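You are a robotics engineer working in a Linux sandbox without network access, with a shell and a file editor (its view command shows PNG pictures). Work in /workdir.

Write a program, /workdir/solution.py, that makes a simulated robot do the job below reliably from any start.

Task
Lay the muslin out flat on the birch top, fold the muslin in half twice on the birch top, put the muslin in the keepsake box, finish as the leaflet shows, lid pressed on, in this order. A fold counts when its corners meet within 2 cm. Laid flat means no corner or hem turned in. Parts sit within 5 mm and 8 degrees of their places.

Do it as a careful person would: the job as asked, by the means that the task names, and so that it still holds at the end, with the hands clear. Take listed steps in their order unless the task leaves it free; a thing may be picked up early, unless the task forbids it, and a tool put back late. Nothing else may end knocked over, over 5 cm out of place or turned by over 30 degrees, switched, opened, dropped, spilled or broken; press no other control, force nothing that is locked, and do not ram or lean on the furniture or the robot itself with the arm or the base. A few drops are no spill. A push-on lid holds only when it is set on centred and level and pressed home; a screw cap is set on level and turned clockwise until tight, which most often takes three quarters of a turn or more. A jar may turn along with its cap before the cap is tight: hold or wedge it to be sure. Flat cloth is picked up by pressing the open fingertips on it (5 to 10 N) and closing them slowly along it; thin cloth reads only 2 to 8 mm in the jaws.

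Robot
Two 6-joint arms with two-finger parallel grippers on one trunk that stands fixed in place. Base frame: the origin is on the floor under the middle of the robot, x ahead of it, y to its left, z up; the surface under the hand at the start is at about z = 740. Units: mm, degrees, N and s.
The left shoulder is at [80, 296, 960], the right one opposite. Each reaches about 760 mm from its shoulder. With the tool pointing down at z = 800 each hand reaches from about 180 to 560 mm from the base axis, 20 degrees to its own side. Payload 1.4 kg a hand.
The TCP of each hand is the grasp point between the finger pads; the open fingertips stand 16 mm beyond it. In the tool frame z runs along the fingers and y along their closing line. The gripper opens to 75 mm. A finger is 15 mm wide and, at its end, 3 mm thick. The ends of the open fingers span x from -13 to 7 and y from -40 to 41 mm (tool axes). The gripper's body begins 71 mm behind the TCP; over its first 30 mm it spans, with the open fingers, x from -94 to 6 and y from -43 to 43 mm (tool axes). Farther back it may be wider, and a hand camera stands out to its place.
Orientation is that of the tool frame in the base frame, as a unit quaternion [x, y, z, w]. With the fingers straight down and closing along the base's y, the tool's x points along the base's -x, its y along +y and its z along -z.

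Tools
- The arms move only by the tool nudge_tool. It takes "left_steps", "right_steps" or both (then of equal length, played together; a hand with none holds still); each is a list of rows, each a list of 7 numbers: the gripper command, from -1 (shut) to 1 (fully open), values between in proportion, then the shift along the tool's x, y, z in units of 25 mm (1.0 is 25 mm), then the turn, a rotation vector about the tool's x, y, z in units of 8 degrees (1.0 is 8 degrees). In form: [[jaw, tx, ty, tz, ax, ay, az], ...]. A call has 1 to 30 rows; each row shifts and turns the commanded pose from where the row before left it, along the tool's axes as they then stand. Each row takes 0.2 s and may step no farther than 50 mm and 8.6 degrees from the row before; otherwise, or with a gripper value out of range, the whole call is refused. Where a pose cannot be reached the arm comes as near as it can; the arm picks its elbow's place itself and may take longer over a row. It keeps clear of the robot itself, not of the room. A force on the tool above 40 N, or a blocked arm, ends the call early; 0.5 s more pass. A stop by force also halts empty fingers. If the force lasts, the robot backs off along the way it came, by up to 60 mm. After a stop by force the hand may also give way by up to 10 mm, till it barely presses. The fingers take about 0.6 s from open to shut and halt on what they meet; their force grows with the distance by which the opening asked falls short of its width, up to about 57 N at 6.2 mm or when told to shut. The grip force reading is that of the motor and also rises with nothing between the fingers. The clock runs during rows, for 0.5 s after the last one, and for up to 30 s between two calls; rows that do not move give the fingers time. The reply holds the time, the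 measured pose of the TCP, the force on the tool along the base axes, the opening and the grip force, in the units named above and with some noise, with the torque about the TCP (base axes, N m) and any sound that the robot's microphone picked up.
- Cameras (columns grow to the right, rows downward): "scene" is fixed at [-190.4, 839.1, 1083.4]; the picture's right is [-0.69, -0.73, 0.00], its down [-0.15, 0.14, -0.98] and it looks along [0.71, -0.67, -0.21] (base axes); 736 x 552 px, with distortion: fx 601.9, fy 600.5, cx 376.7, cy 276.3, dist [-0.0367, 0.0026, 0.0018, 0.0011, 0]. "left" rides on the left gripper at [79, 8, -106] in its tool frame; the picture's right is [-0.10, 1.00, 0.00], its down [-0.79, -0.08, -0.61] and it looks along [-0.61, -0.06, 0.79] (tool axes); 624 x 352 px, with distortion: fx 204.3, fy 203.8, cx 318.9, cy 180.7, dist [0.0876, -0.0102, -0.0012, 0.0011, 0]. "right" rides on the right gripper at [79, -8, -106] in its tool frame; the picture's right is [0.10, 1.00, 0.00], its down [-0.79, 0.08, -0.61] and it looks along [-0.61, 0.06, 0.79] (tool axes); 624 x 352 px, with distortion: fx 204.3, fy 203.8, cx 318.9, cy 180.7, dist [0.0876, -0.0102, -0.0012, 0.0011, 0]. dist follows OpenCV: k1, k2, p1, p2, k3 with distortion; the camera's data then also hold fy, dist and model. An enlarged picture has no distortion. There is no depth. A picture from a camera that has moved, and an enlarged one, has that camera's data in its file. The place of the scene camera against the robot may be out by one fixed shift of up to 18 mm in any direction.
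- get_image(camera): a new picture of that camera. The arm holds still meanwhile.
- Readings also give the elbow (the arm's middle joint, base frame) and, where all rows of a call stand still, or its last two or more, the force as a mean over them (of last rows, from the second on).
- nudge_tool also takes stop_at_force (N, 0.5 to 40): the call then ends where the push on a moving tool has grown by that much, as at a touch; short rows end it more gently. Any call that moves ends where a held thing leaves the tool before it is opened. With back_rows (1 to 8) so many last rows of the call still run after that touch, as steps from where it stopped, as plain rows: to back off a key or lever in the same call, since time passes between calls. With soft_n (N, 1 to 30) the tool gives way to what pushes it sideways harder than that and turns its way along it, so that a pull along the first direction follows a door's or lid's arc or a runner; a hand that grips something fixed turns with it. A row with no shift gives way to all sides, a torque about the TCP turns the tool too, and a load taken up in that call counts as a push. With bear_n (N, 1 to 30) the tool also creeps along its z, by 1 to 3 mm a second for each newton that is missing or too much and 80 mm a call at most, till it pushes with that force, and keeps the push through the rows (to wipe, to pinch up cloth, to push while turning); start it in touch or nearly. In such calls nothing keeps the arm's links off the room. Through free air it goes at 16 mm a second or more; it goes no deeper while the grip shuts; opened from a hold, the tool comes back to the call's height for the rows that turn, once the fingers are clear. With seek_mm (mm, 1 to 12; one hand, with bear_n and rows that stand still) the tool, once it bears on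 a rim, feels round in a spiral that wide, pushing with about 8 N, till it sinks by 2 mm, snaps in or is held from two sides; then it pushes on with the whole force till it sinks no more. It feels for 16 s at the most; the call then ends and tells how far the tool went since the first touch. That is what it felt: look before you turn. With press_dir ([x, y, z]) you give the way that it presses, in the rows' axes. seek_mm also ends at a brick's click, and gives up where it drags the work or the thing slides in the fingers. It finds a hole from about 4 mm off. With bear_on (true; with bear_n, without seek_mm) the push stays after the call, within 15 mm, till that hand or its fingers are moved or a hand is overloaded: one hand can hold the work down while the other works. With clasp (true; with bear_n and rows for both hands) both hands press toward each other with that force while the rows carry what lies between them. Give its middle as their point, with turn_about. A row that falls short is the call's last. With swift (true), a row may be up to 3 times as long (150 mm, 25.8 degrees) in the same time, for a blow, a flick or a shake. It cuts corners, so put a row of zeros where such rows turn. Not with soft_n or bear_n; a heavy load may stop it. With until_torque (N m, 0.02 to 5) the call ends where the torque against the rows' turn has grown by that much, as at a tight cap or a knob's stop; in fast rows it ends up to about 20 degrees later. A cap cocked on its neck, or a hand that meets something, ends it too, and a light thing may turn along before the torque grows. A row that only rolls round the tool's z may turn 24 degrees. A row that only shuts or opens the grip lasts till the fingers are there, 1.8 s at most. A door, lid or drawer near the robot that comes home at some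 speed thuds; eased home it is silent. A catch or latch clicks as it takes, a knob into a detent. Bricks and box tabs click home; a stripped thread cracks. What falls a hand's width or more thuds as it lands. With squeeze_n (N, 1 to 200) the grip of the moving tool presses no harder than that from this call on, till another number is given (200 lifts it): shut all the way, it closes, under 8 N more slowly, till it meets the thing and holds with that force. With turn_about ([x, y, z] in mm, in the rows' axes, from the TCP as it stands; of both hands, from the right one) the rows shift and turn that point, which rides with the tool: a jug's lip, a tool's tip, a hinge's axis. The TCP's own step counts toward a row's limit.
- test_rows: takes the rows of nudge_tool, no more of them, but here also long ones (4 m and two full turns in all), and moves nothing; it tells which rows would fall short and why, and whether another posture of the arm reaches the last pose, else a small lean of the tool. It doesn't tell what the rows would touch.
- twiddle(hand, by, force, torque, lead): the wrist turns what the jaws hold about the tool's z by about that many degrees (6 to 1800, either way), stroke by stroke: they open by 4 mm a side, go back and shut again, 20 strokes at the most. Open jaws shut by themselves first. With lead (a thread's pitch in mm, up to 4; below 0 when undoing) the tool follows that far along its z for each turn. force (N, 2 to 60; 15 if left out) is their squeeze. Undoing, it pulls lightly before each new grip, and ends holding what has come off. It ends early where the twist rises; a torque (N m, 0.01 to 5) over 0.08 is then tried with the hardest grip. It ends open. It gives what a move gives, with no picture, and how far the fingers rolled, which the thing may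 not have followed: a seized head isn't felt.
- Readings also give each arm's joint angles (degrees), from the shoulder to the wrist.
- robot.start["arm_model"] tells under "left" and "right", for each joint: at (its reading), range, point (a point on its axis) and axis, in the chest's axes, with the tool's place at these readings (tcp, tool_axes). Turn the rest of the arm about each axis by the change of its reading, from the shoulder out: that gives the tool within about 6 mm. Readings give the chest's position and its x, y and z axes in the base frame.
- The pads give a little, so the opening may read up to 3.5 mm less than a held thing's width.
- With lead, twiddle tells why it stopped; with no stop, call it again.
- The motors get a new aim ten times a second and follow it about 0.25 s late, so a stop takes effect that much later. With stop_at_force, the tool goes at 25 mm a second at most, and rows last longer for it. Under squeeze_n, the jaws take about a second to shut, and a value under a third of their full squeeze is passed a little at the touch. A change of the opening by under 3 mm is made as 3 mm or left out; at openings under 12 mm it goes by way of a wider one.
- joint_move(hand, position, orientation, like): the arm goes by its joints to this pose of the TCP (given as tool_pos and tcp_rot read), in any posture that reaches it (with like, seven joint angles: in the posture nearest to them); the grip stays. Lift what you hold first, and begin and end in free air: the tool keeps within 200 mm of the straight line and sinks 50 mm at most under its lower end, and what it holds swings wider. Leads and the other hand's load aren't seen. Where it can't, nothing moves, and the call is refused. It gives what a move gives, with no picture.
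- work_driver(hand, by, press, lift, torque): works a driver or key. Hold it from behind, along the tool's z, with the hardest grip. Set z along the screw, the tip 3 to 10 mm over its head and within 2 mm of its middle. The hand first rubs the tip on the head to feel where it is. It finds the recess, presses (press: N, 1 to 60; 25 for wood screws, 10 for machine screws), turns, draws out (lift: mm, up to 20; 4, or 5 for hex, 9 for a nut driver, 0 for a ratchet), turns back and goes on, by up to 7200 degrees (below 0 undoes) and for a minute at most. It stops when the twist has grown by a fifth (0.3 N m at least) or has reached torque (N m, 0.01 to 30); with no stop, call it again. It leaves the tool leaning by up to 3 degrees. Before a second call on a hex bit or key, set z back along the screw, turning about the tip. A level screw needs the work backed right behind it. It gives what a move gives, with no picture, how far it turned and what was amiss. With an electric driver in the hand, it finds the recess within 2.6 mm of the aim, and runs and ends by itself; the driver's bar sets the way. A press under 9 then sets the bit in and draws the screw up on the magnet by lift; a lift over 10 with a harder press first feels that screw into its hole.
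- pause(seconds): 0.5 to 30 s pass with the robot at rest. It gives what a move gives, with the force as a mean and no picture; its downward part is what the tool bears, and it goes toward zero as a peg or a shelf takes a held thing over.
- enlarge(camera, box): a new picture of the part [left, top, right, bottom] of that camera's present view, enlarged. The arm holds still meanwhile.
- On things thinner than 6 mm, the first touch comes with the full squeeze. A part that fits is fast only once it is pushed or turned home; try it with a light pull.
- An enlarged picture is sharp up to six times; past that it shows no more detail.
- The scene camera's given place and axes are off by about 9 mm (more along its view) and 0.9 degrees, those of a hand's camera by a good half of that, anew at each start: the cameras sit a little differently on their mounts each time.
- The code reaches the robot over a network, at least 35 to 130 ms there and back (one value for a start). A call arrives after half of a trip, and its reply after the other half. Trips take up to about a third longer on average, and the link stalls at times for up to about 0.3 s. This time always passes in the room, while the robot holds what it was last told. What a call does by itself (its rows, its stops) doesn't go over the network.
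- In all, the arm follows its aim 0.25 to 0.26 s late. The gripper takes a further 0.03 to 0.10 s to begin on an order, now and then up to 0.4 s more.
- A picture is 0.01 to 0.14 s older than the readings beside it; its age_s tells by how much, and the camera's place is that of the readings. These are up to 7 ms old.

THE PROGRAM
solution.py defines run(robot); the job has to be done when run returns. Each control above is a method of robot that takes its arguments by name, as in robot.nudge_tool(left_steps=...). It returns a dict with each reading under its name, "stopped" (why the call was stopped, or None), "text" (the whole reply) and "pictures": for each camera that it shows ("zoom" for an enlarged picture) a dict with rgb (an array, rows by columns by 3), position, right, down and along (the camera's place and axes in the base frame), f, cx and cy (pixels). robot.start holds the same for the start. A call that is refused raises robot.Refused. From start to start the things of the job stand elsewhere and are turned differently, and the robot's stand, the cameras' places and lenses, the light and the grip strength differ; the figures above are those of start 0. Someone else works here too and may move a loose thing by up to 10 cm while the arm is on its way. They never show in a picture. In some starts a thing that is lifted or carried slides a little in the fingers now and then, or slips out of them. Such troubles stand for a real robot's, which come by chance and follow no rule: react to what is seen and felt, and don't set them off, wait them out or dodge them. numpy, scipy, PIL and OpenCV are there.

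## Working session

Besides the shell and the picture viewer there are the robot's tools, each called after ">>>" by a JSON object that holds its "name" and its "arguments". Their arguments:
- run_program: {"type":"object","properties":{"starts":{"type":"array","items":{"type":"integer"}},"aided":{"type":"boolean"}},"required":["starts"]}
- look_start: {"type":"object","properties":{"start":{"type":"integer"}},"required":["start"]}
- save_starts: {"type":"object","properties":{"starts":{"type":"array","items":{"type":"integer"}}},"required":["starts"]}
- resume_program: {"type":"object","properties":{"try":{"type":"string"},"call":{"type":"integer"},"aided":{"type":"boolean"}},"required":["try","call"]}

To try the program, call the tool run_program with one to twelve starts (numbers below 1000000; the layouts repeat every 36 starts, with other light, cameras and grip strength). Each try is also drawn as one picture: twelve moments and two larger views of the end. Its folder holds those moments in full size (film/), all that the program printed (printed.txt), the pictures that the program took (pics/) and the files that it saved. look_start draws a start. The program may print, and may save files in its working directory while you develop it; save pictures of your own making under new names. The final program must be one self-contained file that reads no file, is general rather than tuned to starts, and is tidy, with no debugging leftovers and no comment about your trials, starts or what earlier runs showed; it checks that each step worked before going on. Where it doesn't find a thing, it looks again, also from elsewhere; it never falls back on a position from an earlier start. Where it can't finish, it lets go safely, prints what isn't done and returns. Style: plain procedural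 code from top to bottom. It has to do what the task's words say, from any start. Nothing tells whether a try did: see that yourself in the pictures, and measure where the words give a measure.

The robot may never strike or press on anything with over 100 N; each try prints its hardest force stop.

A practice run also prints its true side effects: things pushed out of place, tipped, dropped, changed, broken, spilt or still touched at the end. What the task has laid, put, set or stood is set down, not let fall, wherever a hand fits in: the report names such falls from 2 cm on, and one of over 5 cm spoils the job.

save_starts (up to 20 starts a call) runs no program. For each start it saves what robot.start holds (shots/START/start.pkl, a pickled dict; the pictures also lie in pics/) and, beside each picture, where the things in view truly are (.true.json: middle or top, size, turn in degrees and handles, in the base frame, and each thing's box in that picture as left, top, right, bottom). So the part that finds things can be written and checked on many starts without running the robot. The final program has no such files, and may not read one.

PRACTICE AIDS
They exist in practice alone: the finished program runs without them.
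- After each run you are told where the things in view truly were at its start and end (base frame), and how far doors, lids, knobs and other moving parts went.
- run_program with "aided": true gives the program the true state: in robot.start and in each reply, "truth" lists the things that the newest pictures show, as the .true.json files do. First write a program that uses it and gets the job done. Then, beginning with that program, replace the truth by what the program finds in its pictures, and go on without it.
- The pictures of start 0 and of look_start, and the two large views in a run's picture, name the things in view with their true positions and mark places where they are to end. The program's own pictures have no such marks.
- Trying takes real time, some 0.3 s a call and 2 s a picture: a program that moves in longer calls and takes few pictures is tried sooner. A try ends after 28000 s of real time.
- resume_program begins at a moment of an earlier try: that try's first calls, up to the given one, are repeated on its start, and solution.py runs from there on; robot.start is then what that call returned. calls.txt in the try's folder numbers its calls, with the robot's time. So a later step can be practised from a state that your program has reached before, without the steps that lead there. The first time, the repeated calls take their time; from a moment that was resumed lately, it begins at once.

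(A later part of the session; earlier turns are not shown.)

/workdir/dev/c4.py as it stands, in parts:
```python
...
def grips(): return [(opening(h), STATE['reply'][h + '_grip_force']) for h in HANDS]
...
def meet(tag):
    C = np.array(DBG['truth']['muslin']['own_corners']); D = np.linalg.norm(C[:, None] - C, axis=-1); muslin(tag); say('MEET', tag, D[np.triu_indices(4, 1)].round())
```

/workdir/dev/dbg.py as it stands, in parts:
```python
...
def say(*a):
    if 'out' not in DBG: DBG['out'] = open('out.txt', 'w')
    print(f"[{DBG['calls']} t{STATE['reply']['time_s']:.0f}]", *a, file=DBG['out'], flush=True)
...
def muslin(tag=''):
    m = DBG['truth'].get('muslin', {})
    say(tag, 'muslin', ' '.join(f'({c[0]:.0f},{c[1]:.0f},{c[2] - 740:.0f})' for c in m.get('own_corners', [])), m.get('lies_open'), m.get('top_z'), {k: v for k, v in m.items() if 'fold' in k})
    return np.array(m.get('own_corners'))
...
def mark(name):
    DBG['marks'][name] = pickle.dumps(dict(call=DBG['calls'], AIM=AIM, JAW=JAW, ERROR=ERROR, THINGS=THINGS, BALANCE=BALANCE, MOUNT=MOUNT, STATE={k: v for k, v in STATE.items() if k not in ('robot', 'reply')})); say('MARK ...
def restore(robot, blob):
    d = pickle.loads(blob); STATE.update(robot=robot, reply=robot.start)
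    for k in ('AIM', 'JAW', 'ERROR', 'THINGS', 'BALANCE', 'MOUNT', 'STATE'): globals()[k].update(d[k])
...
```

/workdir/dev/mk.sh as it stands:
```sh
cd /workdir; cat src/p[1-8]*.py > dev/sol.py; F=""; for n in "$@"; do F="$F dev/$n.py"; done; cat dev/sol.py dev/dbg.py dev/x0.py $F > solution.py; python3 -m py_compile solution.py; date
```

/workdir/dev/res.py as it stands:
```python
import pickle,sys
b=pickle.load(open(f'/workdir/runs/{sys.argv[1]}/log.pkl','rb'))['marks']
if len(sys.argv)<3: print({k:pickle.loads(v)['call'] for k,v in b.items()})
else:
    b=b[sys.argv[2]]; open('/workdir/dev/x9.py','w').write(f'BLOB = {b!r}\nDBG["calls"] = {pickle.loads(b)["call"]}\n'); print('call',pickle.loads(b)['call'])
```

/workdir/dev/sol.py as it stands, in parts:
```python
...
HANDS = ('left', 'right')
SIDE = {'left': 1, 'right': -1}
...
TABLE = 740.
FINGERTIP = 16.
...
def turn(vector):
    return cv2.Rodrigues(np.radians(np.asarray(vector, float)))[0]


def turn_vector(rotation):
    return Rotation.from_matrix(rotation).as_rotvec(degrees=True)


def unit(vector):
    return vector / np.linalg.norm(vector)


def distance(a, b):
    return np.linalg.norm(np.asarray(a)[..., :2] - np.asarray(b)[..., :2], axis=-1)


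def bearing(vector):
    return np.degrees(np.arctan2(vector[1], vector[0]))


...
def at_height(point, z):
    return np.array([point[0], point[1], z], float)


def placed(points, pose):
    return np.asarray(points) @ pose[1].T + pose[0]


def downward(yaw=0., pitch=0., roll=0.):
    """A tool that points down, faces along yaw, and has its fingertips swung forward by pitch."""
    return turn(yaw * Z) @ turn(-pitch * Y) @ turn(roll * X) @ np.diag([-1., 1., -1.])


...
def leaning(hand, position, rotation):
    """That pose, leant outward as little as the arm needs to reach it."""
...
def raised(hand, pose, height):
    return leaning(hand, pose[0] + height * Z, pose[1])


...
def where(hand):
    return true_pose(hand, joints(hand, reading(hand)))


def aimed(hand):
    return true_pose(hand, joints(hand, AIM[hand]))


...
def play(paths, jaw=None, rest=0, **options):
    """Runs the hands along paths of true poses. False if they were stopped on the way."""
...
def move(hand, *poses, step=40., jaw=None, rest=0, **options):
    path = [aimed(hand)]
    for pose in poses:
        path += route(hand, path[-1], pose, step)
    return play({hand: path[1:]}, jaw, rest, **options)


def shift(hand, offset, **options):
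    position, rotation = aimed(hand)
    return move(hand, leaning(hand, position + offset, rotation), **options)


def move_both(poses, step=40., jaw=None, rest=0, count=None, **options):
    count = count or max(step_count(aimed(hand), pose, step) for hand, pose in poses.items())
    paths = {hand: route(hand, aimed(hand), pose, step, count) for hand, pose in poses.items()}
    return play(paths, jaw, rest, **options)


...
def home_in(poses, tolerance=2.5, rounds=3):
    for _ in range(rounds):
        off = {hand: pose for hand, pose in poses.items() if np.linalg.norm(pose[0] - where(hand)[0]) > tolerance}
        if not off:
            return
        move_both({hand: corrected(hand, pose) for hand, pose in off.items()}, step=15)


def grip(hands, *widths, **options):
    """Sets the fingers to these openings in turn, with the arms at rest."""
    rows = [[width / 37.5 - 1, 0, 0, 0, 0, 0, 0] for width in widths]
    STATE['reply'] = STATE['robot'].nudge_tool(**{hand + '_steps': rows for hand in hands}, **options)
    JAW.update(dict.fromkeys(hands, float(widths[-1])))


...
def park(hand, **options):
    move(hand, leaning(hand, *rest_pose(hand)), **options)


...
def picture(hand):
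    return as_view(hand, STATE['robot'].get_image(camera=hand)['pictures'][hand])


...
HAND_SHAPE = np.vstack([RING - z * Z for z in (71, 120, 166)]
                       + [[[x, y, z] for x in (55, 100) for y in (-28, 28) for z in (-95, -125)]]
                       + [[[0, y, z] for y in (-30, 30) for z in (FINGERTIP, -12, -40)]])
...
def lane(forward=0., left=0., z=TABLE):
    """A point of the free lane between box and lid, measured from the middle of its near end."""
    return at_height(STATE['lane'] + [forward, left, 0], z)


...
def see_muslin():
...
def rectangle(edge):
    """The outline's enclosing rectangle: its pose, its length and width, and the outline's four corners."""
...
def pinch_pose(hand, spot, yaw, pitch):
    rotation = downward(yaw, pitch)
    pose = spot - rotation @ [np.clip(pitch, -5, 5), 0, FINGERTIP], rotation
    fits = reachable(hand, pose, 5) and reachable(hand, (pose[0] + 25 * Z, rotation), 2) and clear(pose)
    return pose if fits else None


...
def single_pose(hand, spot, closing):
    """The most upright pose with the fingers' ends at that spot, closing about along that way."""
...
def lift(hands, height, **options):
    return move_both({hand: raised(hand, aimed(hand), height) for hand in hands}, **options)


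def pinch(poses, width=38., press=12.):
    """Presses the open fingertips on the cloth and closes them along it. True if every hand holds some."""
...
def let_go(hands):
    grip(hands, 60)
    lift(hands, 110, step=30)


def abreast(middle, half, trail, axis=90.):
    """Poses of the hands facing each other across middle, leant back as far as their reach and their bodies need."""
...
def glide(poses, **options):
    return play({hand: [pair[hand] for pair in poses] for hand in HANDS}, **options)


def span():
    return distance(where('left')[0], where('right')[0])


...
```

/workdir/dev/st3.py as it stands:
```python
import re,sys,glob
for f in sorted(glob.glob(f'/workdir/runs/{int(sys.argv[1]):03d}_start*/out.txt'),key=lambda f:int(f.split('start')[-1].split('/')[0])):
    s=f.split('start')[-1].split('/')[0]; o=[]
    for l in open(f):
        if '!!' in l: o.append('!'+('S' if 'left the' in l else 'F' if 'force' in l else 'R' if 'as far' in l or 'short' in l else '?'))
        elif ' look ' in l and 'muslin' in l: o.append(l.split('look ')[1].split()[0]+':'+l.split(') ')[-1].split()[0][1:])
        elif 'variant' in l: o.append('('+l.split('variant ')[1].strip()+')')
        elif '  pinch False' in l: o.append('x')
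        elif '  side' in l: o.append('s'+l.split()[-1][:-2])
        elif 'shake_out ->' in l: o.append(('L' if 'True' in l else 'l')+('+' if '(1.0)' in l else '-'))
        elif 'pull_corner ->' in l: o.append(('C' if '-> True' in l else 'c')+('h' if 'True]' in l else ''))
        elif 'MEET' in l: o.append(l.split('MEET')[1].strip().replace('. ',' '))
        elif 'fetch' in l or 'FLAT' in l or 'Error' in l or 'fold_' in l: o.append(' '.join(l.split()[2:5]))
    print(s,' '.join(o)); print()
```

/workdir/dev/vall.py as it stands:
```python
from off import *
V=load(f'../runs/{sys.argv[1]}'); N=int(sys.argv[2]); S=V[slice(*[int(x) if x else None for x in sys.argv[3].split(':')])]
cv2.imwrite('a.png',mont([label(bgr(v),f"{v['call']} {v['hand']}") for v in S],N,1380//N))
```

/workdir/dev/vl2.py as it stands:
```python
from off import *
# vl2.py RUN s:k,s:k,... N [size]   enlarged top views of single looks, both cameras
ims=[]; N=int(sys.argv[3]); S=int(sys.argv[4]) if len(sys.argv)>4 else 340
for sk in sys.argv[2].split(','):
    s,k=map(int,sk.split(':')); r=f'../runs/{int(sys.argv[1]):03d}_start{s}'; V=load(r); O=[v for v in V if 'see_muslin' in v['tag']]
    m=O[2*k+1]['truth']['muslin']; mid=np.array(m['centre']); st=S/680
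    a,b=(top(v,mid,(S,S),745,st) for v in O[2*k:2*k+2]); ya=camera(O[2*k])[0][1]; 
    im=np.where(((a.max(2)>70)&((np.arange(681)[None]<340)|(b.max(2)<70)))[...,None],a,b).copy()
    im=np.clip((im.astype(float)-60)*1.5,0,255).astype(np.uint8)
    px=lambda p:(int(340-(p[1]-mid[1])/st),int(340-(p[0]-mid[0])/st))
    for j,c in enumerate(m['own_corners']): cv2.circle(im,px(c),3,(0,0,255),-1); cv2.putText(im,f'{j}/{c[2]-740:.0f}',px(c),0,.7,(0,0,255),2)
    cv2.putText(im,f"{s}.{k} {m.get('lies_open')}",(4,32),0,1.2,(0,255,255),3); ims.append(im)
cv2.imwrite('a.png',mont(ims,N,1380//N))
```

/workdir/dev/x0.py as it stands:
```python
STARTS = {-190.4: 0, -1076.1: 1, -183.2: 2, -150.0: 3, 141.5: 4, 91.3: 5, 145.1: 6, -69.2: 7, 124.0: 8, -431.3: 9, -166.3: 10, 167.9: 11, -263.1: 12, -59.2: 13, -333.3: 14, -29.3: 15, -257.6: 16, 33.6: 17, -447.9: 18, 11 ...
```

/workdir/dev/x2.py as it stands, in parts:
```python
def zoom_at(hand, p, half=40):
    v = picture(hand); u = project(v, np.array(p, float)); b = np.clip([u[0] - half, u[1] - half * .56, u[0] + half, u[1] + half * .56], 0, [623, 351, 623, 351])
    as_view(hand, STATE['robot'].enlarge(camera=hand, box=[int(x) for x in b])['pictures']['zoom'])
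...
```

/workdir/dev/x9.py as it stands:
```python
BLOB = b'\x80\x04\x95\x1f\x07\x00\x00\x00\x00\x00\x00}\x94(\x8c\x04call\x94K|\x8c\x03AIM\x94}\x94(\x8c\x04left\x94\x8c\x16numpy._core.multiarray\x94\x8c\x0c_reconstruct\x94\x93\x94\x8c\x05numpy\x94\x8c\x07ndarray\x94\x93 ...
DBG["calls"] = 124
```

View /workdir/dev/a.png

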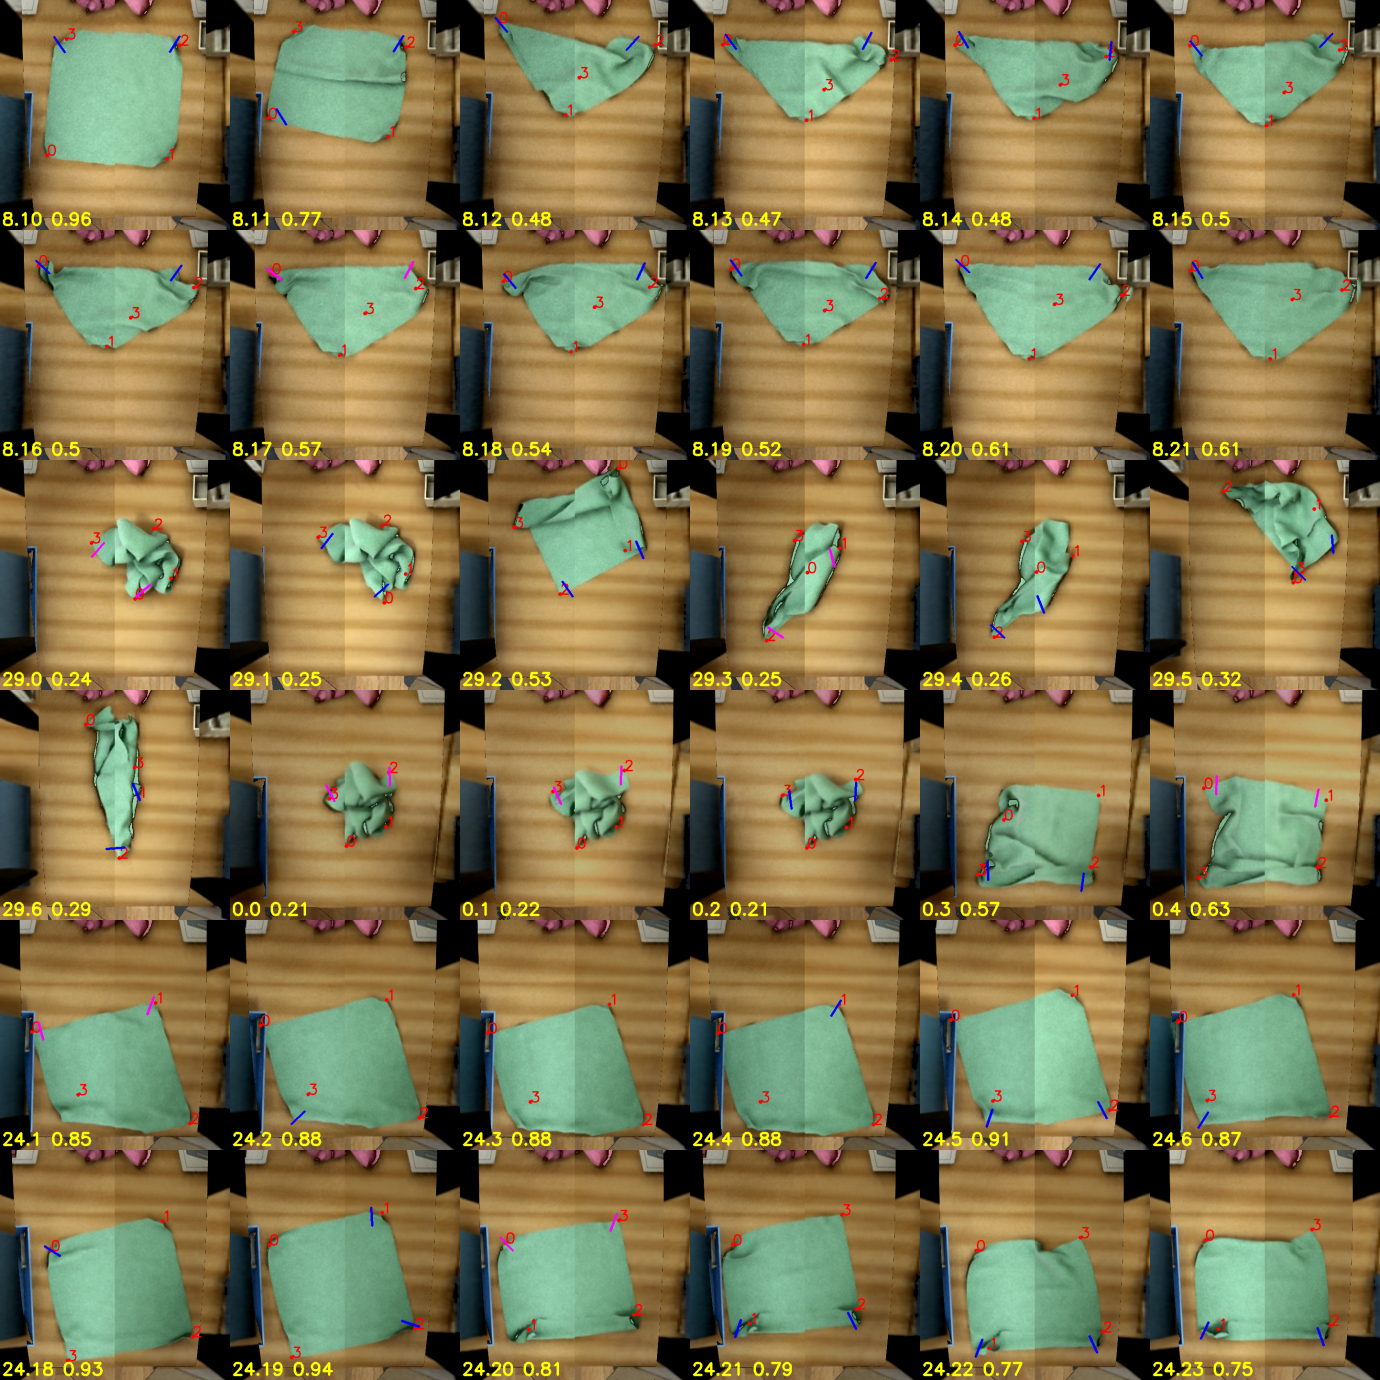

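```bash
cd /workdir
cat > dev/e20.py <<'E'
def slope(h): return round(float(np.degrees(np.arcsin(where(h)[1][2, 1]))), 2)
def pinch2(poses, width=38., press=12.):
    move_both({hand: raised(hand, pose, 100) for hand, pose in poses.items()}, jaw=width)
    near = {hand: (pose[0] + 14 * Z, pose[1]) for hand, pose in poses.items()}
    move_both(near, step=25); home_in(near, 1.5, 3); say('near', [(slope(h), where(h)[0] - poses[h][0]) for h in poses])
    lift(poses, -14 - press, step=6); say('pressed', [(slope(h), where(h)[0] - poses[h][0]) for h in poses])
    for _ in range(1):
        move_both({h: (aimed(h)[0], aimed(h)[1] @ turn(turn_vector(where(h)[1].T @ poses[h][1]) * X)) for h in poses}); say('level', [(slope(h), where(h)[0] - poses[h][0]) for h in poses])
    grip(poses, 0); say('shut', [(slope(h), where(h)[0] - poses[h][0]) for h in poses], grips())
    lift(poses, 14 + press, step=12); say(grips())
    return all(map(holding, poses))
HALF = [(0, 100), (0, 140), (0, 162), (0, 162), (0, 155), (4, 147), (15, 141), (32, 135), (52, 127), (72, 115), (92, 99), (112, 80), (132, 58), (150, 36)]
def main(robot):
    restore(robot, BLOB); picture('left'); views, edge = see_muslin()
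    pose, size, corners = rectangle(edge); axis = bearing(pose[1][:, 1]); poses = {}
    for h in HANDS:
        p = (corners[-1, h] + corners[1, h]) / 2 - 14 * SIDE[h] * pose[1][:, 1]
        poses[h] = next(filter(None, (pinch_pose(h, p, axis - 90 - 90 * SIDE[h], k) for k in (8, 14, 20, 26))))
    pinch2(poses); half = span() / 2 + 3; mid = (where('left')[0] + where('right')[0]) / 2
    move_both(abreast(at_height(mid, 800), half, 0))
    glide([abreast(lane(215 - run, 0, TABLE + z), half, 0) for run, z in HALF[:4]]); picture('left'); picture('right'); muslin('hang')
    glide([abreast(lane(215 - run, 0, TABLE + z), half, 0) for run, z in HALF[4:]] + [abreast(lane(45, 0, TABLE + 24), half, 0)]); let_go(HANDS)
    views, edge = see_muslin(); meet('once'); mark('once')
    pose, size, corners = rectangle(edge); park('right')
    p = sum(corners.values()) / 4; g = next(filter(None, (pinch_pose('left', p, bearing(pose[1][:, 0]), k) for k in (0, 8, 14, 20, 26))))
    move('right', leaning('right', p + [0, -170, 130], downward(80, 35)))
    pinch2({'left': g}, 50, 14); picture('right'); muslin('pinched')
    R = downward(0); x = p[0]
    play({'left': [leaning('left', at_height(p, TABLE + z), R) for z in (60, 100, 140, 165, 165)]}); picture('right'); picture('left'); muslin('hang'); park('right')
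    play({'left': [leaning('left', at_height(p + [0, -60 * k, 0], TABLE + 165), R) for k in (.3, .6, 1, 1)]})
    play({'left': [leaning('left', at_height(p + [0, run - 60, 0], TABLE + z), R) for run, z in HALF[4:] + [(170, 26)]]}); grip(['left'], 30); lift(['left'], 110, step=30)
    views, edge = see_muslin(); meet('twice'); mark('twice')
E
python3 dev/res.py 027_start12 flat; bash dev/mk.sh x1 c4 x2 x9 e20
```

```text
call 111
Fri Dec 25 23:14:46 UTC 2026
```

>>> {"name": "resume_program", "arguments": {"try": "027_start12", "call": 111, "aided": true}}

```text
start 12: the program ran to its end; ended at 199 s after 42 calls; force stops 0; side effects: none; picture: runs/028_start12/film.png
truly, at the start (base frame, mm): muslin middle [470.0, 42.0, 763.0], its own corners [[390.0, 89.0, 741.0], [411.0, -9.0, 740.0], [523.0, 19.0, 741.0], [496.0, 148.0, 741.0]], 23% lying open; birch top top [536.0, -5.0, 740.0], turned -90.0 degrees; keepsake box inside top [375.0, 315.0, 744.0], turned -90.0 degrees; little tray middle [580.0, -253.0, 756.0], turned -91.0 degrees; tooth tin middle [574.0, -395.0, 758.0], turned -91.0 degrees; toy brick middle [472.0, -402.0, 758.0], turned -91.0 degrees; keepsake lid middle [403.0, -177.0, 769.0], turned -72.0 degrees; room light switch middle [300.0, -483.0, 1150.0], slid to -0.0 (shut 0.0, open 4.0); keepsake box middle [375.0, 315.0, 775.0], turned -90.0 degrees; lid board middle [454.0, -283.0, 743.0], turned -91.0 degrees
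truly, at the end (base frame, mm): muslin middle [375.0, 114.0, 749.0], its own corners [[450.0, 84.0, 741.0], [446.0, 87.0, 756.0], [356.0, -13.0, 746.0], [351.0, 147.0, 741.0]], 33% lying open; birch top top [536.0, -5.0, 740.0], turned -90.0 degrees; keepsake box inside top [373.0, 376.0, 744.0], turned -91.0 degrees; little tray middle [580.0, -253.0, 756.0], turned -91.0 degrees; tooth tin middle [574.0, -395.0, 758.0], turned -91.0 degrees; toy brick middle [472.0, -402.0, 758.0], turned -91.0 degrees; keepsake lid middle [312.0, -240.0, 768.0], turned -89.0 degrees; keepsake box middle [373.0, 376.0, 775.0], turned -91.0 degrees; lid board middle [454.0, -283.0, 743.0], turned -91.0 degrees; leaflet middle [740.0, -262.0, 873.0], turned -89.0 degrees; room light switch middle [300.0, -483.0, 1150.0], slid to -0.0 (shut 0.0, open 4.0)
truly, parts that move: room light switch slides from 0 (shut) to 4 (open) mm: -0 at the start, -0 to -0 on the way, -0 at the end
```

```bash
cd /workdir && grep -v MARK runs/028_start12/out.txt | cut -c1-220; cd dev; python3 vall.py 028_start12 3 1:
```

```text
[115 t141] look 3 muslin (549,226,10) (550,-35,5) (283,-43,5) (283,224,3) 0.96 751.0 {}
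[115 t141]    area 0.98 size [269.3 275.5] gaps [ 8.4  6.1  5.6 12.4] tips [([285, -40], 0.5), ([549, -33], 2.0), ([548, 226], 0.7), ([288, 224], 0.5)]
[118 t145] near [(-0.03, array([-0. ,  0.6, 14.6])), (-0.01, array([ 0.2, -0.3, 13.5]))]
[119 t147] pressed [(0.15, array([ 1.5,  0.1, -0.5])), (-0.03, array([ 0.4, -0. , -2.9]))]
[120 t148] level [(0.15, array([ 1.5,  0.3, -0.6])), (-0.03, array([ 0.4, -0.1, -2.8]))]
[121 t153] shut [(0.07, array([ 1.5,  1.2, -0.9])), (-0.28, array([ 1.1,  0.1, -2.9]))] [(1.9, 27.3), (1.8, 48.7)]
[122 t154] [(1.9, 26.5), (1.8, 49.4)]
[126 t157] hang muslin (485,231,29) (496,-30,23) (485,-45,19) (467,222,24) 0.11 895.0 {}
[132 t164] look 4 muslin (436,227,10) (437,-34,10) (440,-47,6) (439,223,8) 0.49 753.0 {}
[132 t164]    area 0.50 size [135.  277.5] gaps [7.8 5.6 5.4 5.8] tips [([307, -44], 0.9), ([436, -45], 0.7), ([436, 224], 0.9), ([311, 224], 0.9)]
[132 t164] once muslin (436,227,10) (437,-34,10) (440,-47,6) (439,223,8) 0.49 753.0 {}
[132 t164] MEET once [261. 274.   5.  14. 257. 270.]
[137 t175] near [(-0.12, array([-0.2,  1. , 13.6]))]
[138 t177] pressed [(-0.24, array([ 0.1,  0. , -0.3]))]
[139 t178] level [(-0.12, array([ 0.3,  0.1, -0.1]))]
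[140 t183] shut [(-0.12, array([ 0.3, -0.3, -0.2]))] [(1.9, 7.1), (74.9, 0.1)]
[141 t184] [(1.9, 7.4), (74.9, 0.1)]
[142 t184] pinched muslin (436,210,12) (436,-19,11) (438,-40,7) (438,218,8) 0.46 764.0 {}
[145 t186] hang muslin (430,115,18) (425,61,26) (388,-26,6) (366,196,9) 0.26 893.0 {}
[153 t199] look 5 muslin (450,84,1) (446,87,16) (356,-13,6) (351,147,1) 0.33 775.0 {}
[153 t199]    area 0.32 size [154.4 213.9] gaps [58.2 47.3  2.9 64.5] tips [([355, -7], 0.2), ([446, 66], 2.6), ([441, 209], 0.0), ([347, 199], 2.4), ([294, 88], 3.7)]
[153 t199] twice muslin (450,84,1) (446,87,16) (356,-13,6) (351,147,1) 0.33 775.0 {}
[153 t199] MEET twice [ 16. 135. 117. 135. 113. 160.]
[153 t199] end; real 146
```

View /workdir/dev/a.png

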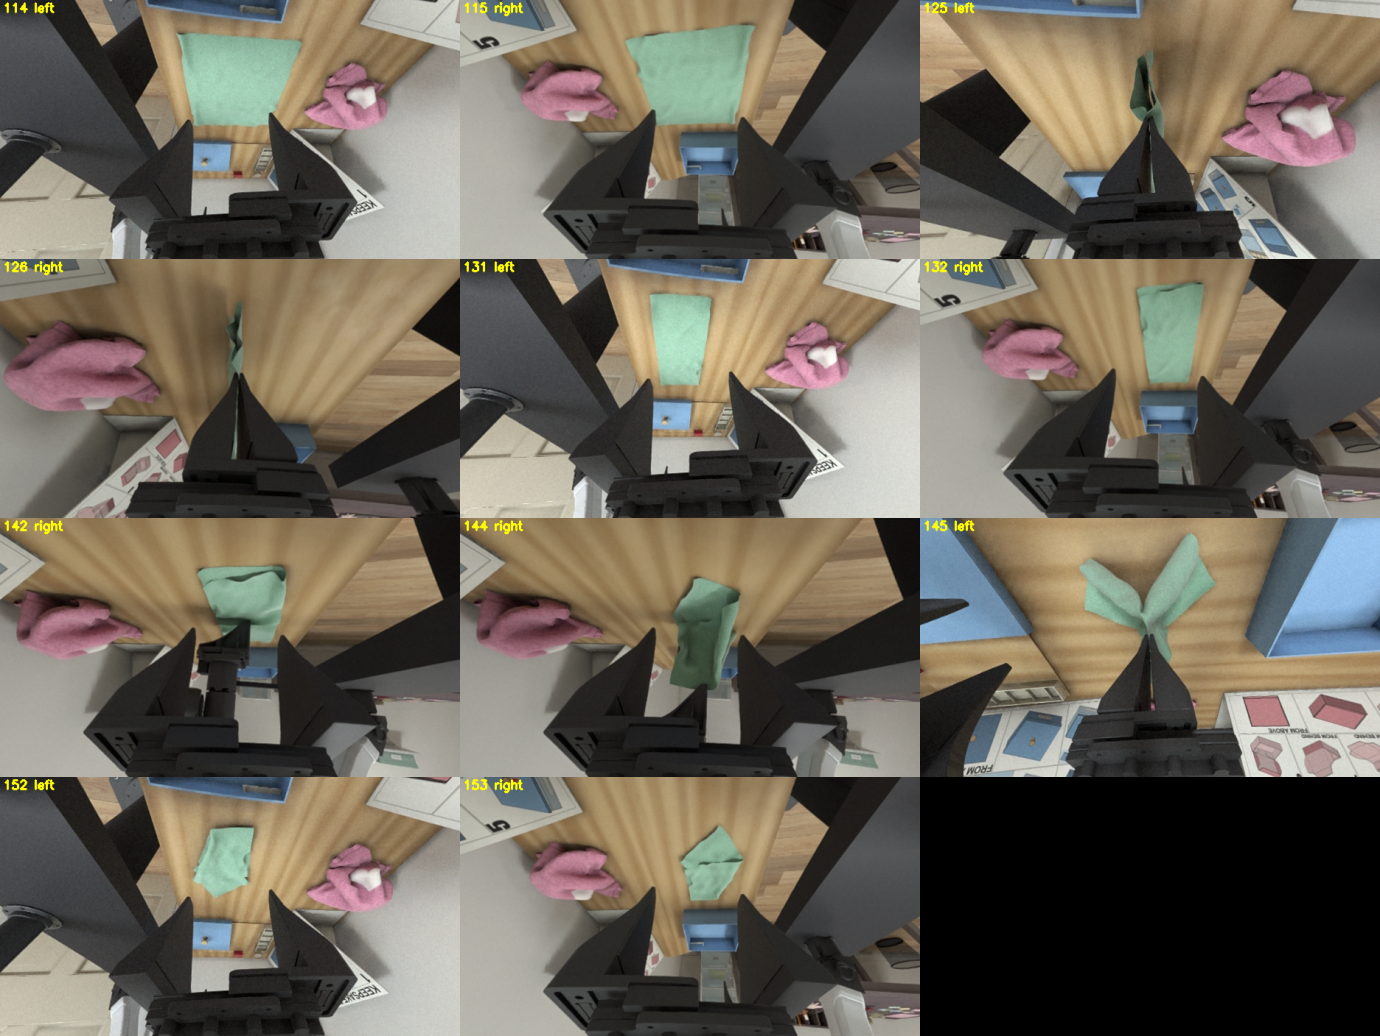

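```bash
cd /workdir && head -3 runs/028_start12/calls.txt | cut -c1-200; wc -l runs/028_start12/calls.txt; grep -n get_image runs/028_start12/calls.txt | tail -12 | cut -c1-120
cat > dev/x3.py <<'E'
def slope(h): return round(float(np.degrees(np.arcsin(where(h)[1][2, 1]))), 2)
def variant(options):
    import os
    for i in range(len(options)):
        try: os.mkdir(f'/workdir/dev/q/{i}'); return options[i]
        except FileExistsError: pass
        except Exception as e: say('no queue', e); return options[0]
E
cat > dev/e21.py <<'E'
def main(robot):
    restore(robot, BLOB); along, lean, depth = variant([(45, 45, 16), (25, 45, 16), (65, 45, 16)]); say('variant', along, lean, depth)
    picture('left'); views, edge = see_muslin()
    pose, size, corners = rectangle(edge); f, l = pose[1][:, 0], pose[1][:, 1]
    a, b = corners[1, 'right'], corners[-1, 'right']; hem = a + along * unit(b - a); hem = edge[distance(edge, hem).argmin()]
    g = single_pose('left', hem + (depth - 19) * l, l); say('grasp', g[0], bearing(-g[1][:, 0]), np.degrees(np.arccos(-g[1][2, 2])))
    move('right', leaning('right', hem + [-60, -200, 130], downward(80, 35)))
    pinch({'left': g}); say(grips(), where('left')[0]); zoom_at('right', hem, 70); muslin('pinched')
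    L = (corners[1, 'left'] - corners[1, 'right']); start = at_height(where('left')[0], TABLE) - 45 * l; goal = start + L - 2 * depth * l + 0 * l
    def at(p, z, k):
        R = turn(-k * lean * f) @ g[1]; return leaning('left', at_height(p, TABLE + z) - R @ [0, 0, FINGERTIP], R)
    move('left', at(start, 25, .3), step=15); picture('right'); muslin('dragged')
    play({'left': [at(start + part * (goal - start), z, min(1, .3 + part * 1.5)) for part, z in [(.1, 45), (.2, 72), (.3, 92), (.4, 105), (.5, 110)]]}, rest=1); picture('right'); picture('left')
    play({'left': [at(start + part * (goal - start), z, 1) for part, z in [(.6, 104), (.7, 90), (.8, 70), (.9, 46), (.96, 30)]]}, rest=1); picture('right'); picture('left'); muslin('hover')
    p = at(goal, 16, 1); move('left', p, step=12); home_in({'left': p}, 2); say('tips at', placed([0, 0, 16], where('left')), np.degrees(np.arccos(-where('left')[1][2, 2]))); picture('right'); muslin('landed')
    grip(['left'], 18); shift('left', 40 * l + 40 * Z, step=15); shift('left', 60 * Z)
    views, edge = see_muslin(); meet('twice'); mark('twice')
E
python3 dev/res.py 028_start12 once; bash dev/mk.sh x1 c4 x2 x3 x9 e21; rm -rf dev/q; mkdir dev/q; chmod 777 dev/q
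```

```text
1 1.2 s nudge_tool
2 2.6 s nudge_tool
3 5.4 s nudge_tool
153 runs/028_start12/calls.txt
112:112 140.1 s get_image
114:114 141.4 s get_image
115:115 141.4 s get_image
125:125 156.8 s get_image
126:126 156.9 s get_image
131:131 164.3 s get_image
132:132 164.4 s get_image
142:142 184.3 s get_image
144:144 186.0 s get_image
145:145 186.1 s get_image
152:152 198.8 s get_image
153:153 198.8 s get_image
call 132
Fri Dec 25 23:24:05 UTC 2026
```

>>> {"name": "resume_program", "arguments": {"try": "028_start12", "call": 132, "aided": true}}

```text
start 12: the program ran to its end; ended at 197 s after 35 calls; force stops 0; side effects: none; picture: runs/029_start12/film.png
truly, at the start (base frame, mm): muslin middle [470.0, 42.0, 763.0], its own corners [[390.0, 89.0, 741.0], [411.0, -9.0, 740.0], [523.0, 19.0, 741.0], [496.0, 148.0, 741.0]], 23% lying open; birch top top [536.0, -5.0, 740.0], turned -90.0 degrees; keepsake box inside top [375.0, 315.0, 744.0], turned -90.0 degrees; little tray middle [580.0, -253.0, 756.0], turned -91.0 degrees; tooth tin middle [574.0, -395.0, 758.0], turned -91.0 degrees; toy brick middle [472.0, -402.0, 758.0], turned -91.0 degrees; keepsake lid middle [403.0, -177.0, 769.0], turned -72.0 degrees; room light switch middle [300.0, -483.0, 1150.0], slid to -0.0 (shut 0.0, open 4.0); keepsake box middle [375.0, 315.0, 775.0], turned -90.0 degrees; lid board middle [454.0, -283.0, 743.0], turned -91.0 degrees
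truly, at the end (base frame, mm): muslin middle [372.0, 82.0, 742.0], its own corners [[427.0, 222.0, 751.0], [439.0, -39.0, 751.0], [441.0, -53.0, 746.0], [431.0, 218.0, 747.0]], 50% lying open; birch top top [536.0, -5.0, 740.0], turned -90.0 degrees; keepsake box inside top [373.0, 384.0, 744.0], turned -90.0 degrees; little tray middle [580.0, -253.0, 756.0], turned -91.0 degrees; tooth tin middle [574.0, -395.0, 758.0], turned -91.0 degrees; toy brick middle [472.0, -402.0, 758.0], turned -91.0 degrees; keepsake lid middle [312.0, -240.0, 768.0], turned -89.0 degrees; keepsake box middle [373.0, 384.0, 775.0], turned -90.0 degrees; lid board middle [454.0, -283.0, 743.0], turned -91.0 degrees; leaflet middle [740.0, -262.0, 873.0], turned -89.0 degrees; room light switch middle [300.0, -483.0, 1150.0], slid to -0.0 (shut 0.0, open 4.0)
truly, parts that move: room light switch slides from 0 (shut) to 4 (open) mm: -0 at the start, -0 to -0 on the way, -0 at the end
```

```bash
cd /workdir && grep -v MARK runs/029_start12/out.txt | cut -c1-220; ls dev/q; cd dev; python3 vall.py 029_start12 3 3:9
```

```text
[132 t164] variant 45 45 16
[136 t166] look 5 muslin (436,227,10) (437,-34,10) (440,-47,6) (439,223,8) 0.49 753.0 {}
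[136 t166]    area 0.50 size [135.  277.5] gaps [7.8 5.4 5.8 5.8] tips [([308, -44], 0.9), ([435, -46], 0.7), ([434, 226], 0.7), ([310, 223], 0.9)]
[136 t166] grasp [389.6 -51.8 756. ] -0.0 0.0
[146 t180]   pinch False [(60.5, 0.1), (74.9, 0.0)] (array([390., -52., 756.]), 0, 0)
[146 t180] [(60.5, 0.1), (74.9, 0.0)] [388.4 -48.3 863.8]
[148 t180] pinched muslin (438,212,11) (436,-48,11) (438,-61,6) (441,209,8) 0.5 753.0 {}
[150 t182] dragged muslin (438,212,11) (436,-48,11) (438,-61,6) (441,209,8) 0.5 753.0 {}
[156 t186] hover muslin (438,212,11) (436,-48,11) (438,-61,6) (441,209,8) 0.5 753.0 {}
[160 t190] tips at [388.5 144.3 762.9] 46.44924281336101
[161 t190] landed muslin (438,211,11) (436,-48,11) (438,-61,6) (441,208,8) 0.49 753.0 {}
[167 t196] look 6 muslin (427,222,11) (439,-39,11) (441,-53,6) (431,218,7) 0.5 752.0 {}
[167 t196]    area 0.50 size [135.9 279.2] gaps [7.1 6.1 7.2 6.8] tips [([308, -54], 0.8), ([434, -52], 0.7), ([428, 218], 1.0), ([298, 213], 0.6)]
[167 t196] twice muslin (427,222,11) (439,-39,11) (441,-53,6) (431,218,7) 0.5 752.0 {}
[167 t196] MEET twice [261. 275.   7.  15. 257. 271.]
[167 t196] end; real 75
0
```

View /workdir/dev/a.png

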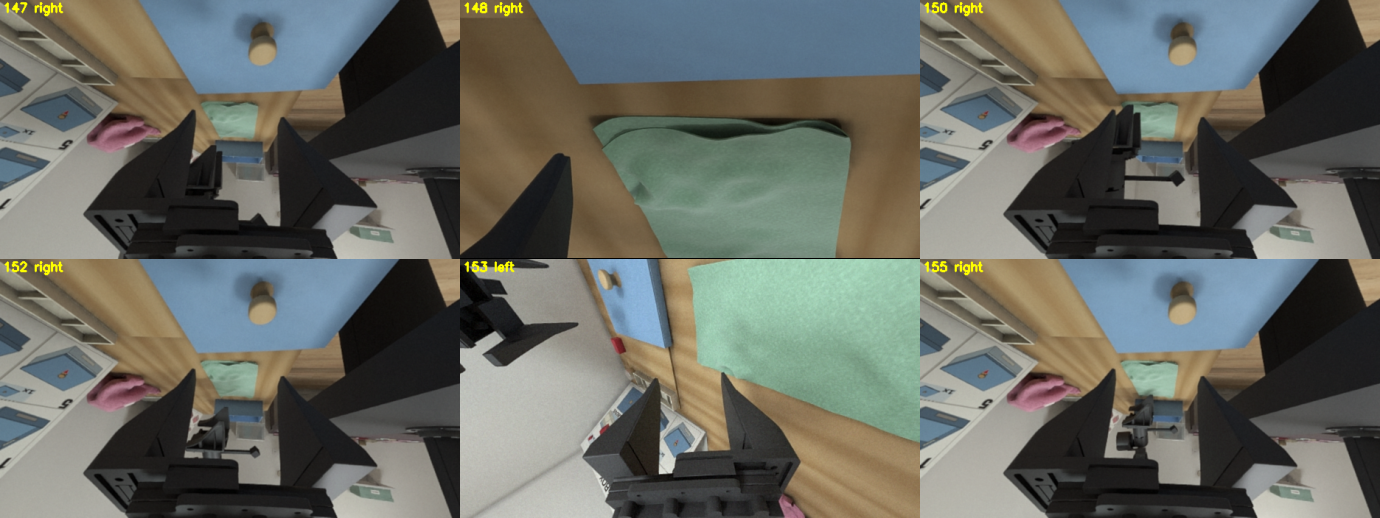

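```bash
cd /workdir && cat >> dev/x3.py <<'E'
def pinch2(poses, width=38., press=12.):
    move_both({hand: raised(hand, pose, 100) for hand, pose in poses.items()}, jaw=width)
    near = {hand: (pose[0] + 14 * Z, pose[1]) for hand, pose in poses.items()}
    log = lambda t: say('  ', t, [(slope(h), where(h)[0] - poses[h][0]) for h in poses], grips())
    move_both(near, step=25); home_in(near, 1.5, 3); log('near')
    lift(poses, -14 - press, step=6); log('pressed')
    grip(poses, 0); log('shut')
    lift(poses, 14 + press, step=12); log('up')
    return all(map(holding, poses))
E
cat > dev/e21.py <<'E'
def main(robot):
    restore(robot, BLOB); along, lean, depth, bias = variant([(45, 45, 20, 6), (25, 45, 20, 3), (65, 45, 20, 9)]); say('variant', along, lean, depth, bias)
    picture('left'); views, edge = see_muslin()
    pose, size, corners = rectangle(edge); f, l = pose[1][:, 0], pose[1][:, 1]
    a, b = corners[1, 'right'], corners[-1, 'right']; hem = a + along * unit(b - a); hem = edge[distance(edge, hem).argmin()]
    g = single_pose('left', hem + (depth - 19) * l, l); say('grasp', g[0], bearing(-g[1][:, 0]), np.degrees(np.arccos(-g[1][2, 2])))
    move('right', leaning('right', hem + [40, -160, 110], downward(80, 25)))
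    R = turn(bias * f) @ g[1]; tip = placed([0, 0, 16], g) + 19 * np.radians(bias) * Z
    ok = pinch2({'left': (tip - R @ [0, 0, 16], R)}); zoom_at('right', hem, 70); muslin('pinched')
    if not ok: return
    L = (corners[1, 'left'] - corners[1, 'right']); start = at_height(where('left')[0], TABLE) - 50 * l; goal = start + L - 2 * depth * l + 0 * l
    def at(p, z, k):
        R = turn(-k * lean * f) @ g[1]; return leaning('left', at_height(p, TABLE + z) - R @ [0, 0, FINGERTIP], R)
    move('right', leaning('right', hem + [40, -200, 150], downward(80, 25)))
    move('left', at(start, 25, .3), step=15); picture('right'); muslin('dragged')
    play({'left': [at(start + part * (goal - start), z, min(1, .3 + part * 1.5)) for part, z in [(.1, 45), (.2, 72), (.3, 92), (.4, 105), (.5, 110)]]}, rest=1); zoom_at('right', start + .5 * (goal - start) + 50 * Z, 90); picture('left')
    play({'left': [at(start + part * (goal - start), z, 1) for part, z in [(.6, 104), (.7, 90), (.8, 70), (.9, 46), (.96, 30)]]}, rest=1); picture('left'); muslin('hover')
    p = at(goal, 16, 1); move('left', p, step=12); home_in({'left': p}, 2); say('tips at', placed([0, 0, 16], where('left')), np.degrees(np.arccos(-where('left')[1][2, 2]))); picture('left'); muslin('landed')
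    grip(['left'], 18); shift('left', 25 * l + 40 * Z, step=15); shift('left', 60 * Z)
    views, edge = see_muslin(); meet('twice'); mark('twice')
E
bash dev/mk.sh x1 c4 x2 x3 x9 e21; rm -rf dev/q; mkdir dev/q; chmod 777 dev/q
```

```text
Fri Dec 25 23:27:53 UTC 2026
```

>>> {"name": "resume_program", "arguments": {"try": "028_start12", "call": 132, "aided": true}}

```text
start 12: the program ran to its end; ended at 178 s after 15 calls; force stops 0; side effects: muslin is still touched; picture: runs/030_start12/film.png
truly, at the start (base frame, mm): muslin middle [470.0, 42.0, 763.0], its own corners [[390.0, 89.0, 741.0], [411.0, -9.0, 740.0], [523.0, 19.0, 741.0], [496.0, 148.0, 741.0]], 23% lying open; birch top top [536.0, -5.0, 740.0], turned -90.0 degrees; keepsake box inside top [375.0, 315.0, 744.0], turned -90.0 degrees; little tray middle [580.0, -253.0, 756.0], turned -91.0 degrees; tooth tin middle [574.0, -395.0, 758.0], turned -91.0 degrees; toy brick middle [472.0, -402.0, 758.0], turned -91.0 degrees; keepsake lid middle [403.0, -177.0, 769.0], turned -72.0 degrees; room light switch middle [300.0, -483.0, 1150.0], slid to -0.0 (shut 0.0, open 4.0); keepsake box middle [375.0, 315.0, 775.0], turned -90.0 degrees; lid board middle [454.0, -283.0, 743.0], turned -91.0 degrees
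truly, at the end (base frame, mm): muslin middle [377.0, 81.0, 742.0], its own corners [[438.0, 218.0, 751.0], [437.0, -44.0, 750.0], [439.0, -54.0, 748.0], [441.0, 214.0, 748.0]], 49% lying open; birch top top [536.0, -5.0, 740.0], turned -90.0 degrees; keepsake box inside top [373.0, 376.0, 744.0], turned -91.0 degrees; little tray middle [580.0, -253.0, 756.0], turned -91.0 degrees; tooth tin middle [574.0, -395.0, 758.0], turned -91.0 degrees; toy brick middle [472.0, -402.0, 758.0], turned -91.0 degrees; keepsake lid middle [312.0, -240.0, 768.0], turned -89.0 degrees; lid board middle [454.0, -283.0, 743.0], turned -91.0 degrees; leaflet middle [740.0, -262.0, 873.0], turned -89.0 degrees; pink baby t-shirt middle [741.0, 88.0, 770.0], its own corners (two of the hem, then the upper outer ends) [[681.0, 52.0, 742.0], [722.0, 73.0, 741.0], [817.0, 38.0, 744.0], [698.0, 179.0, 741.0]], the middle of its top edge [816.0, 132.0, 749.0], 24% lying open; room light switch middle [300.0, -483.0, 1150.0], slid to -0.0 (shut 0.0, open 4.0); keepsake box middle [373.0, 376.0, 775.0], turned -91.0 degrees
truly, parts that move: room light switch slides from 0 (shut) to 4 (open) mm: -0 at the start, -0 to -0 on the way, -0 at the end
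```

>>> {"name": "resume_program", "arguments": {"try": "028_start12", "call": 132, "aided": true}}

```text
start 12: the program ran to its end; ended at 178 s after 15 calls; force stops 0; side effects: none; picture: runs/031_start12/film.png
truly, at the start (base frame, mm): muslin middle [470.0, 42.0, 763.0], its own corners [[390.0, 89.0, 741.0], [411.0, -9.0, 740.0], [523.0, 19.0, 741.0], [496.0, 148.0, 741.0]], 23% lying open; birch top top [536.0, -5.0, 740.0], turned -90.0 degrees; keepsake box inside top [375.0, 315.0, 744.0], turned -90.0 degrees; little tray middle [580.0, -253.0, 756.0], turned -91.0 degrees; tooth tin middle [574.0, -395.0, 758.0], turned -91.0 degrees; toy brick middle [472.0, -402.0, 758.0], turned -91.0 degrees; keepsake lid middle [403.0, -177.0, 769.0], turned -72.0 degrees; room light switch middle [300.0, -483.0, 1150.0], slid to -0.0 (shut 0.0, open 4.0); keepsake box middle [375.0, 315.0, 775.0], turned -90.0 degrees; lid board middle [454.0, -283.0, 743.0], turned -91.0 degrees
truly, at the end (base frame, mm): muslin middle [378.0, 81.0, 742.0], its own corners [[440.0, 217.0, 750.0], [435.0, -47.0, 746.0], [439.0, -57.0, 746.0], [444.0, 214.0, 748.0]], 49% lying open; birch top top [536.0, -5.0, 740.0], turned -90.0 degrees; keepsake box inside top [373.0, 376.0, 744.0], turned -91.0 degrees; little tray middle [580.0, -253.0, 756.0], turned -91.0 degrees; tooth tin middle [574.0, -395.0, 758.0], turned -91.0 degrees; toy brick middle [472.0, -402.0, 758.0], turned -91.0 degrees; keepsake lid middle [312.0, -240.0, 768.0], turned -89.0 degrees; lid board middle [454.0, -283.0, 743.0], turned -91.0 degrees; leaflet middle [740.0, -262.0, 873.0], turned -89.0 degrees; pink baby t-shirt middle [741.0, 88.0, 770.0], its own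 corners (two of the hem, then the upper outer ends) [[681.0, 52.0, 742.0], [722.0, 73.0, 741.0], [817.0, 38.0, 744.0], [698.0, 179.0, 741.0]], the middle of its top edge [816.0, 132.0, 749.0], 24% lying open; keepsake box middle [373.0, 376.0, 775.0], turned -91.0 degrees; room light switch middle [300.0, -483.0, 1150.0], slid to -0.0 (shut 0.0, open 4.0)
truly, parts that move: room light switch slides from 0 (shut) to 4 (open) mm: -0 at the start, -0 to -0 on the way, -0 at the end
```

>>> {"name": "resume_program", "arguments": {"try": "028_start12", "call": 132, "aided": true}}

```text
start 12: the program ran to its end; ended at 181 s after 19 calls; force stops 0; side effects: none; picture: runs/032_start12/film.png
truly, at the start (base frame, mm): muslin middle [470.0, 42.0, 763.0], its own corners [[390.0, 89.0, 741.0], [411.0, -9.0, 740.0], [523.0, 19.0, 741.0], [496.0, 148.0, 741.0]], 23% lying open; birch top top [536.0, -5.0, 740.0], turned -90.0 degrees; keepsake box inside top [375.0, 315.0, 744.0], turned -90.0 degrees; little tray middle [580.0, -253.0, 756.0], turned -91.0 degrees; tooth tin middle [574.0, -395.0, 758.0], turned -91.0 degrees; toy brick middle [472.0, -402.0, 758.0], turned -91.0 degrees; keepsake lid middle [403.0, -177.0, 769.0], turned -72.0 degrees; room light switch middle [300.0, -483.0, 1150.0], slid to -0.0 (shut 0.0, open 4.0); keepsake box middle [375.0, 315.0, 775.0], turned -90.0 degrees; lid board middle [454.0, -283.0, 743.0], turned -91.0 degrees
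truly, at the end (base frame, mm): muslin middle [376.0, 89.0, 742.0], its own corners [[436.0, 227.0, 750.0], [437.0, -34.0, 750.0], [440.0, -47.0, 746.0], [439.0, 223.0, 748.0]], 49% lying open; birch top top [536.0, -5.0, 740.0], turned -90.0 degrees; keepsake box inside top [373.0, 376.0, 744.0], turned -91.0 degrees; little tray middle [580.0, -253.0, 756.0], turned -91.0 degrees; tooth tin middle [574.0, -395.0, 758.0], turned -91.0 degrees; toy brick middle [472.0, -402.0, 758.0], turned -91.0 degrees; keepsake lid middle [312.0, -240.0, 768.0], turned -89.0 degrees; lid board middle [454.0, -283.0, 743.0], turned -91.0 degrees; leaflet middle [740.0, -262.0, 873.0], turned -89.0 degrees; pink baby t-shirt middle [741.0, 88.0, 770.0], its own corners (two of the hem, then the upper outer ends) [[681.0, 52.0, 742.0], [722.0, 73.0, 741.0], [817.0, 38.0, 744.0], [698.0, 179.0, 741.0]], the middle of its top edge [816.0, 132.0, 749.0], 24% lying open; room light switch middle [300.0, -483.0, 1150.0], slid to -0.0 (shut 0.0, open 4.0); keepsake box middle [373.0, 376.0, 775.0], turned -91.0 degrees
truly, parts that move: room light switch slides from 0 (shut) to 4 (open) mm: -0 at the start, -0 to -0 on the way, -0 at the end
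```

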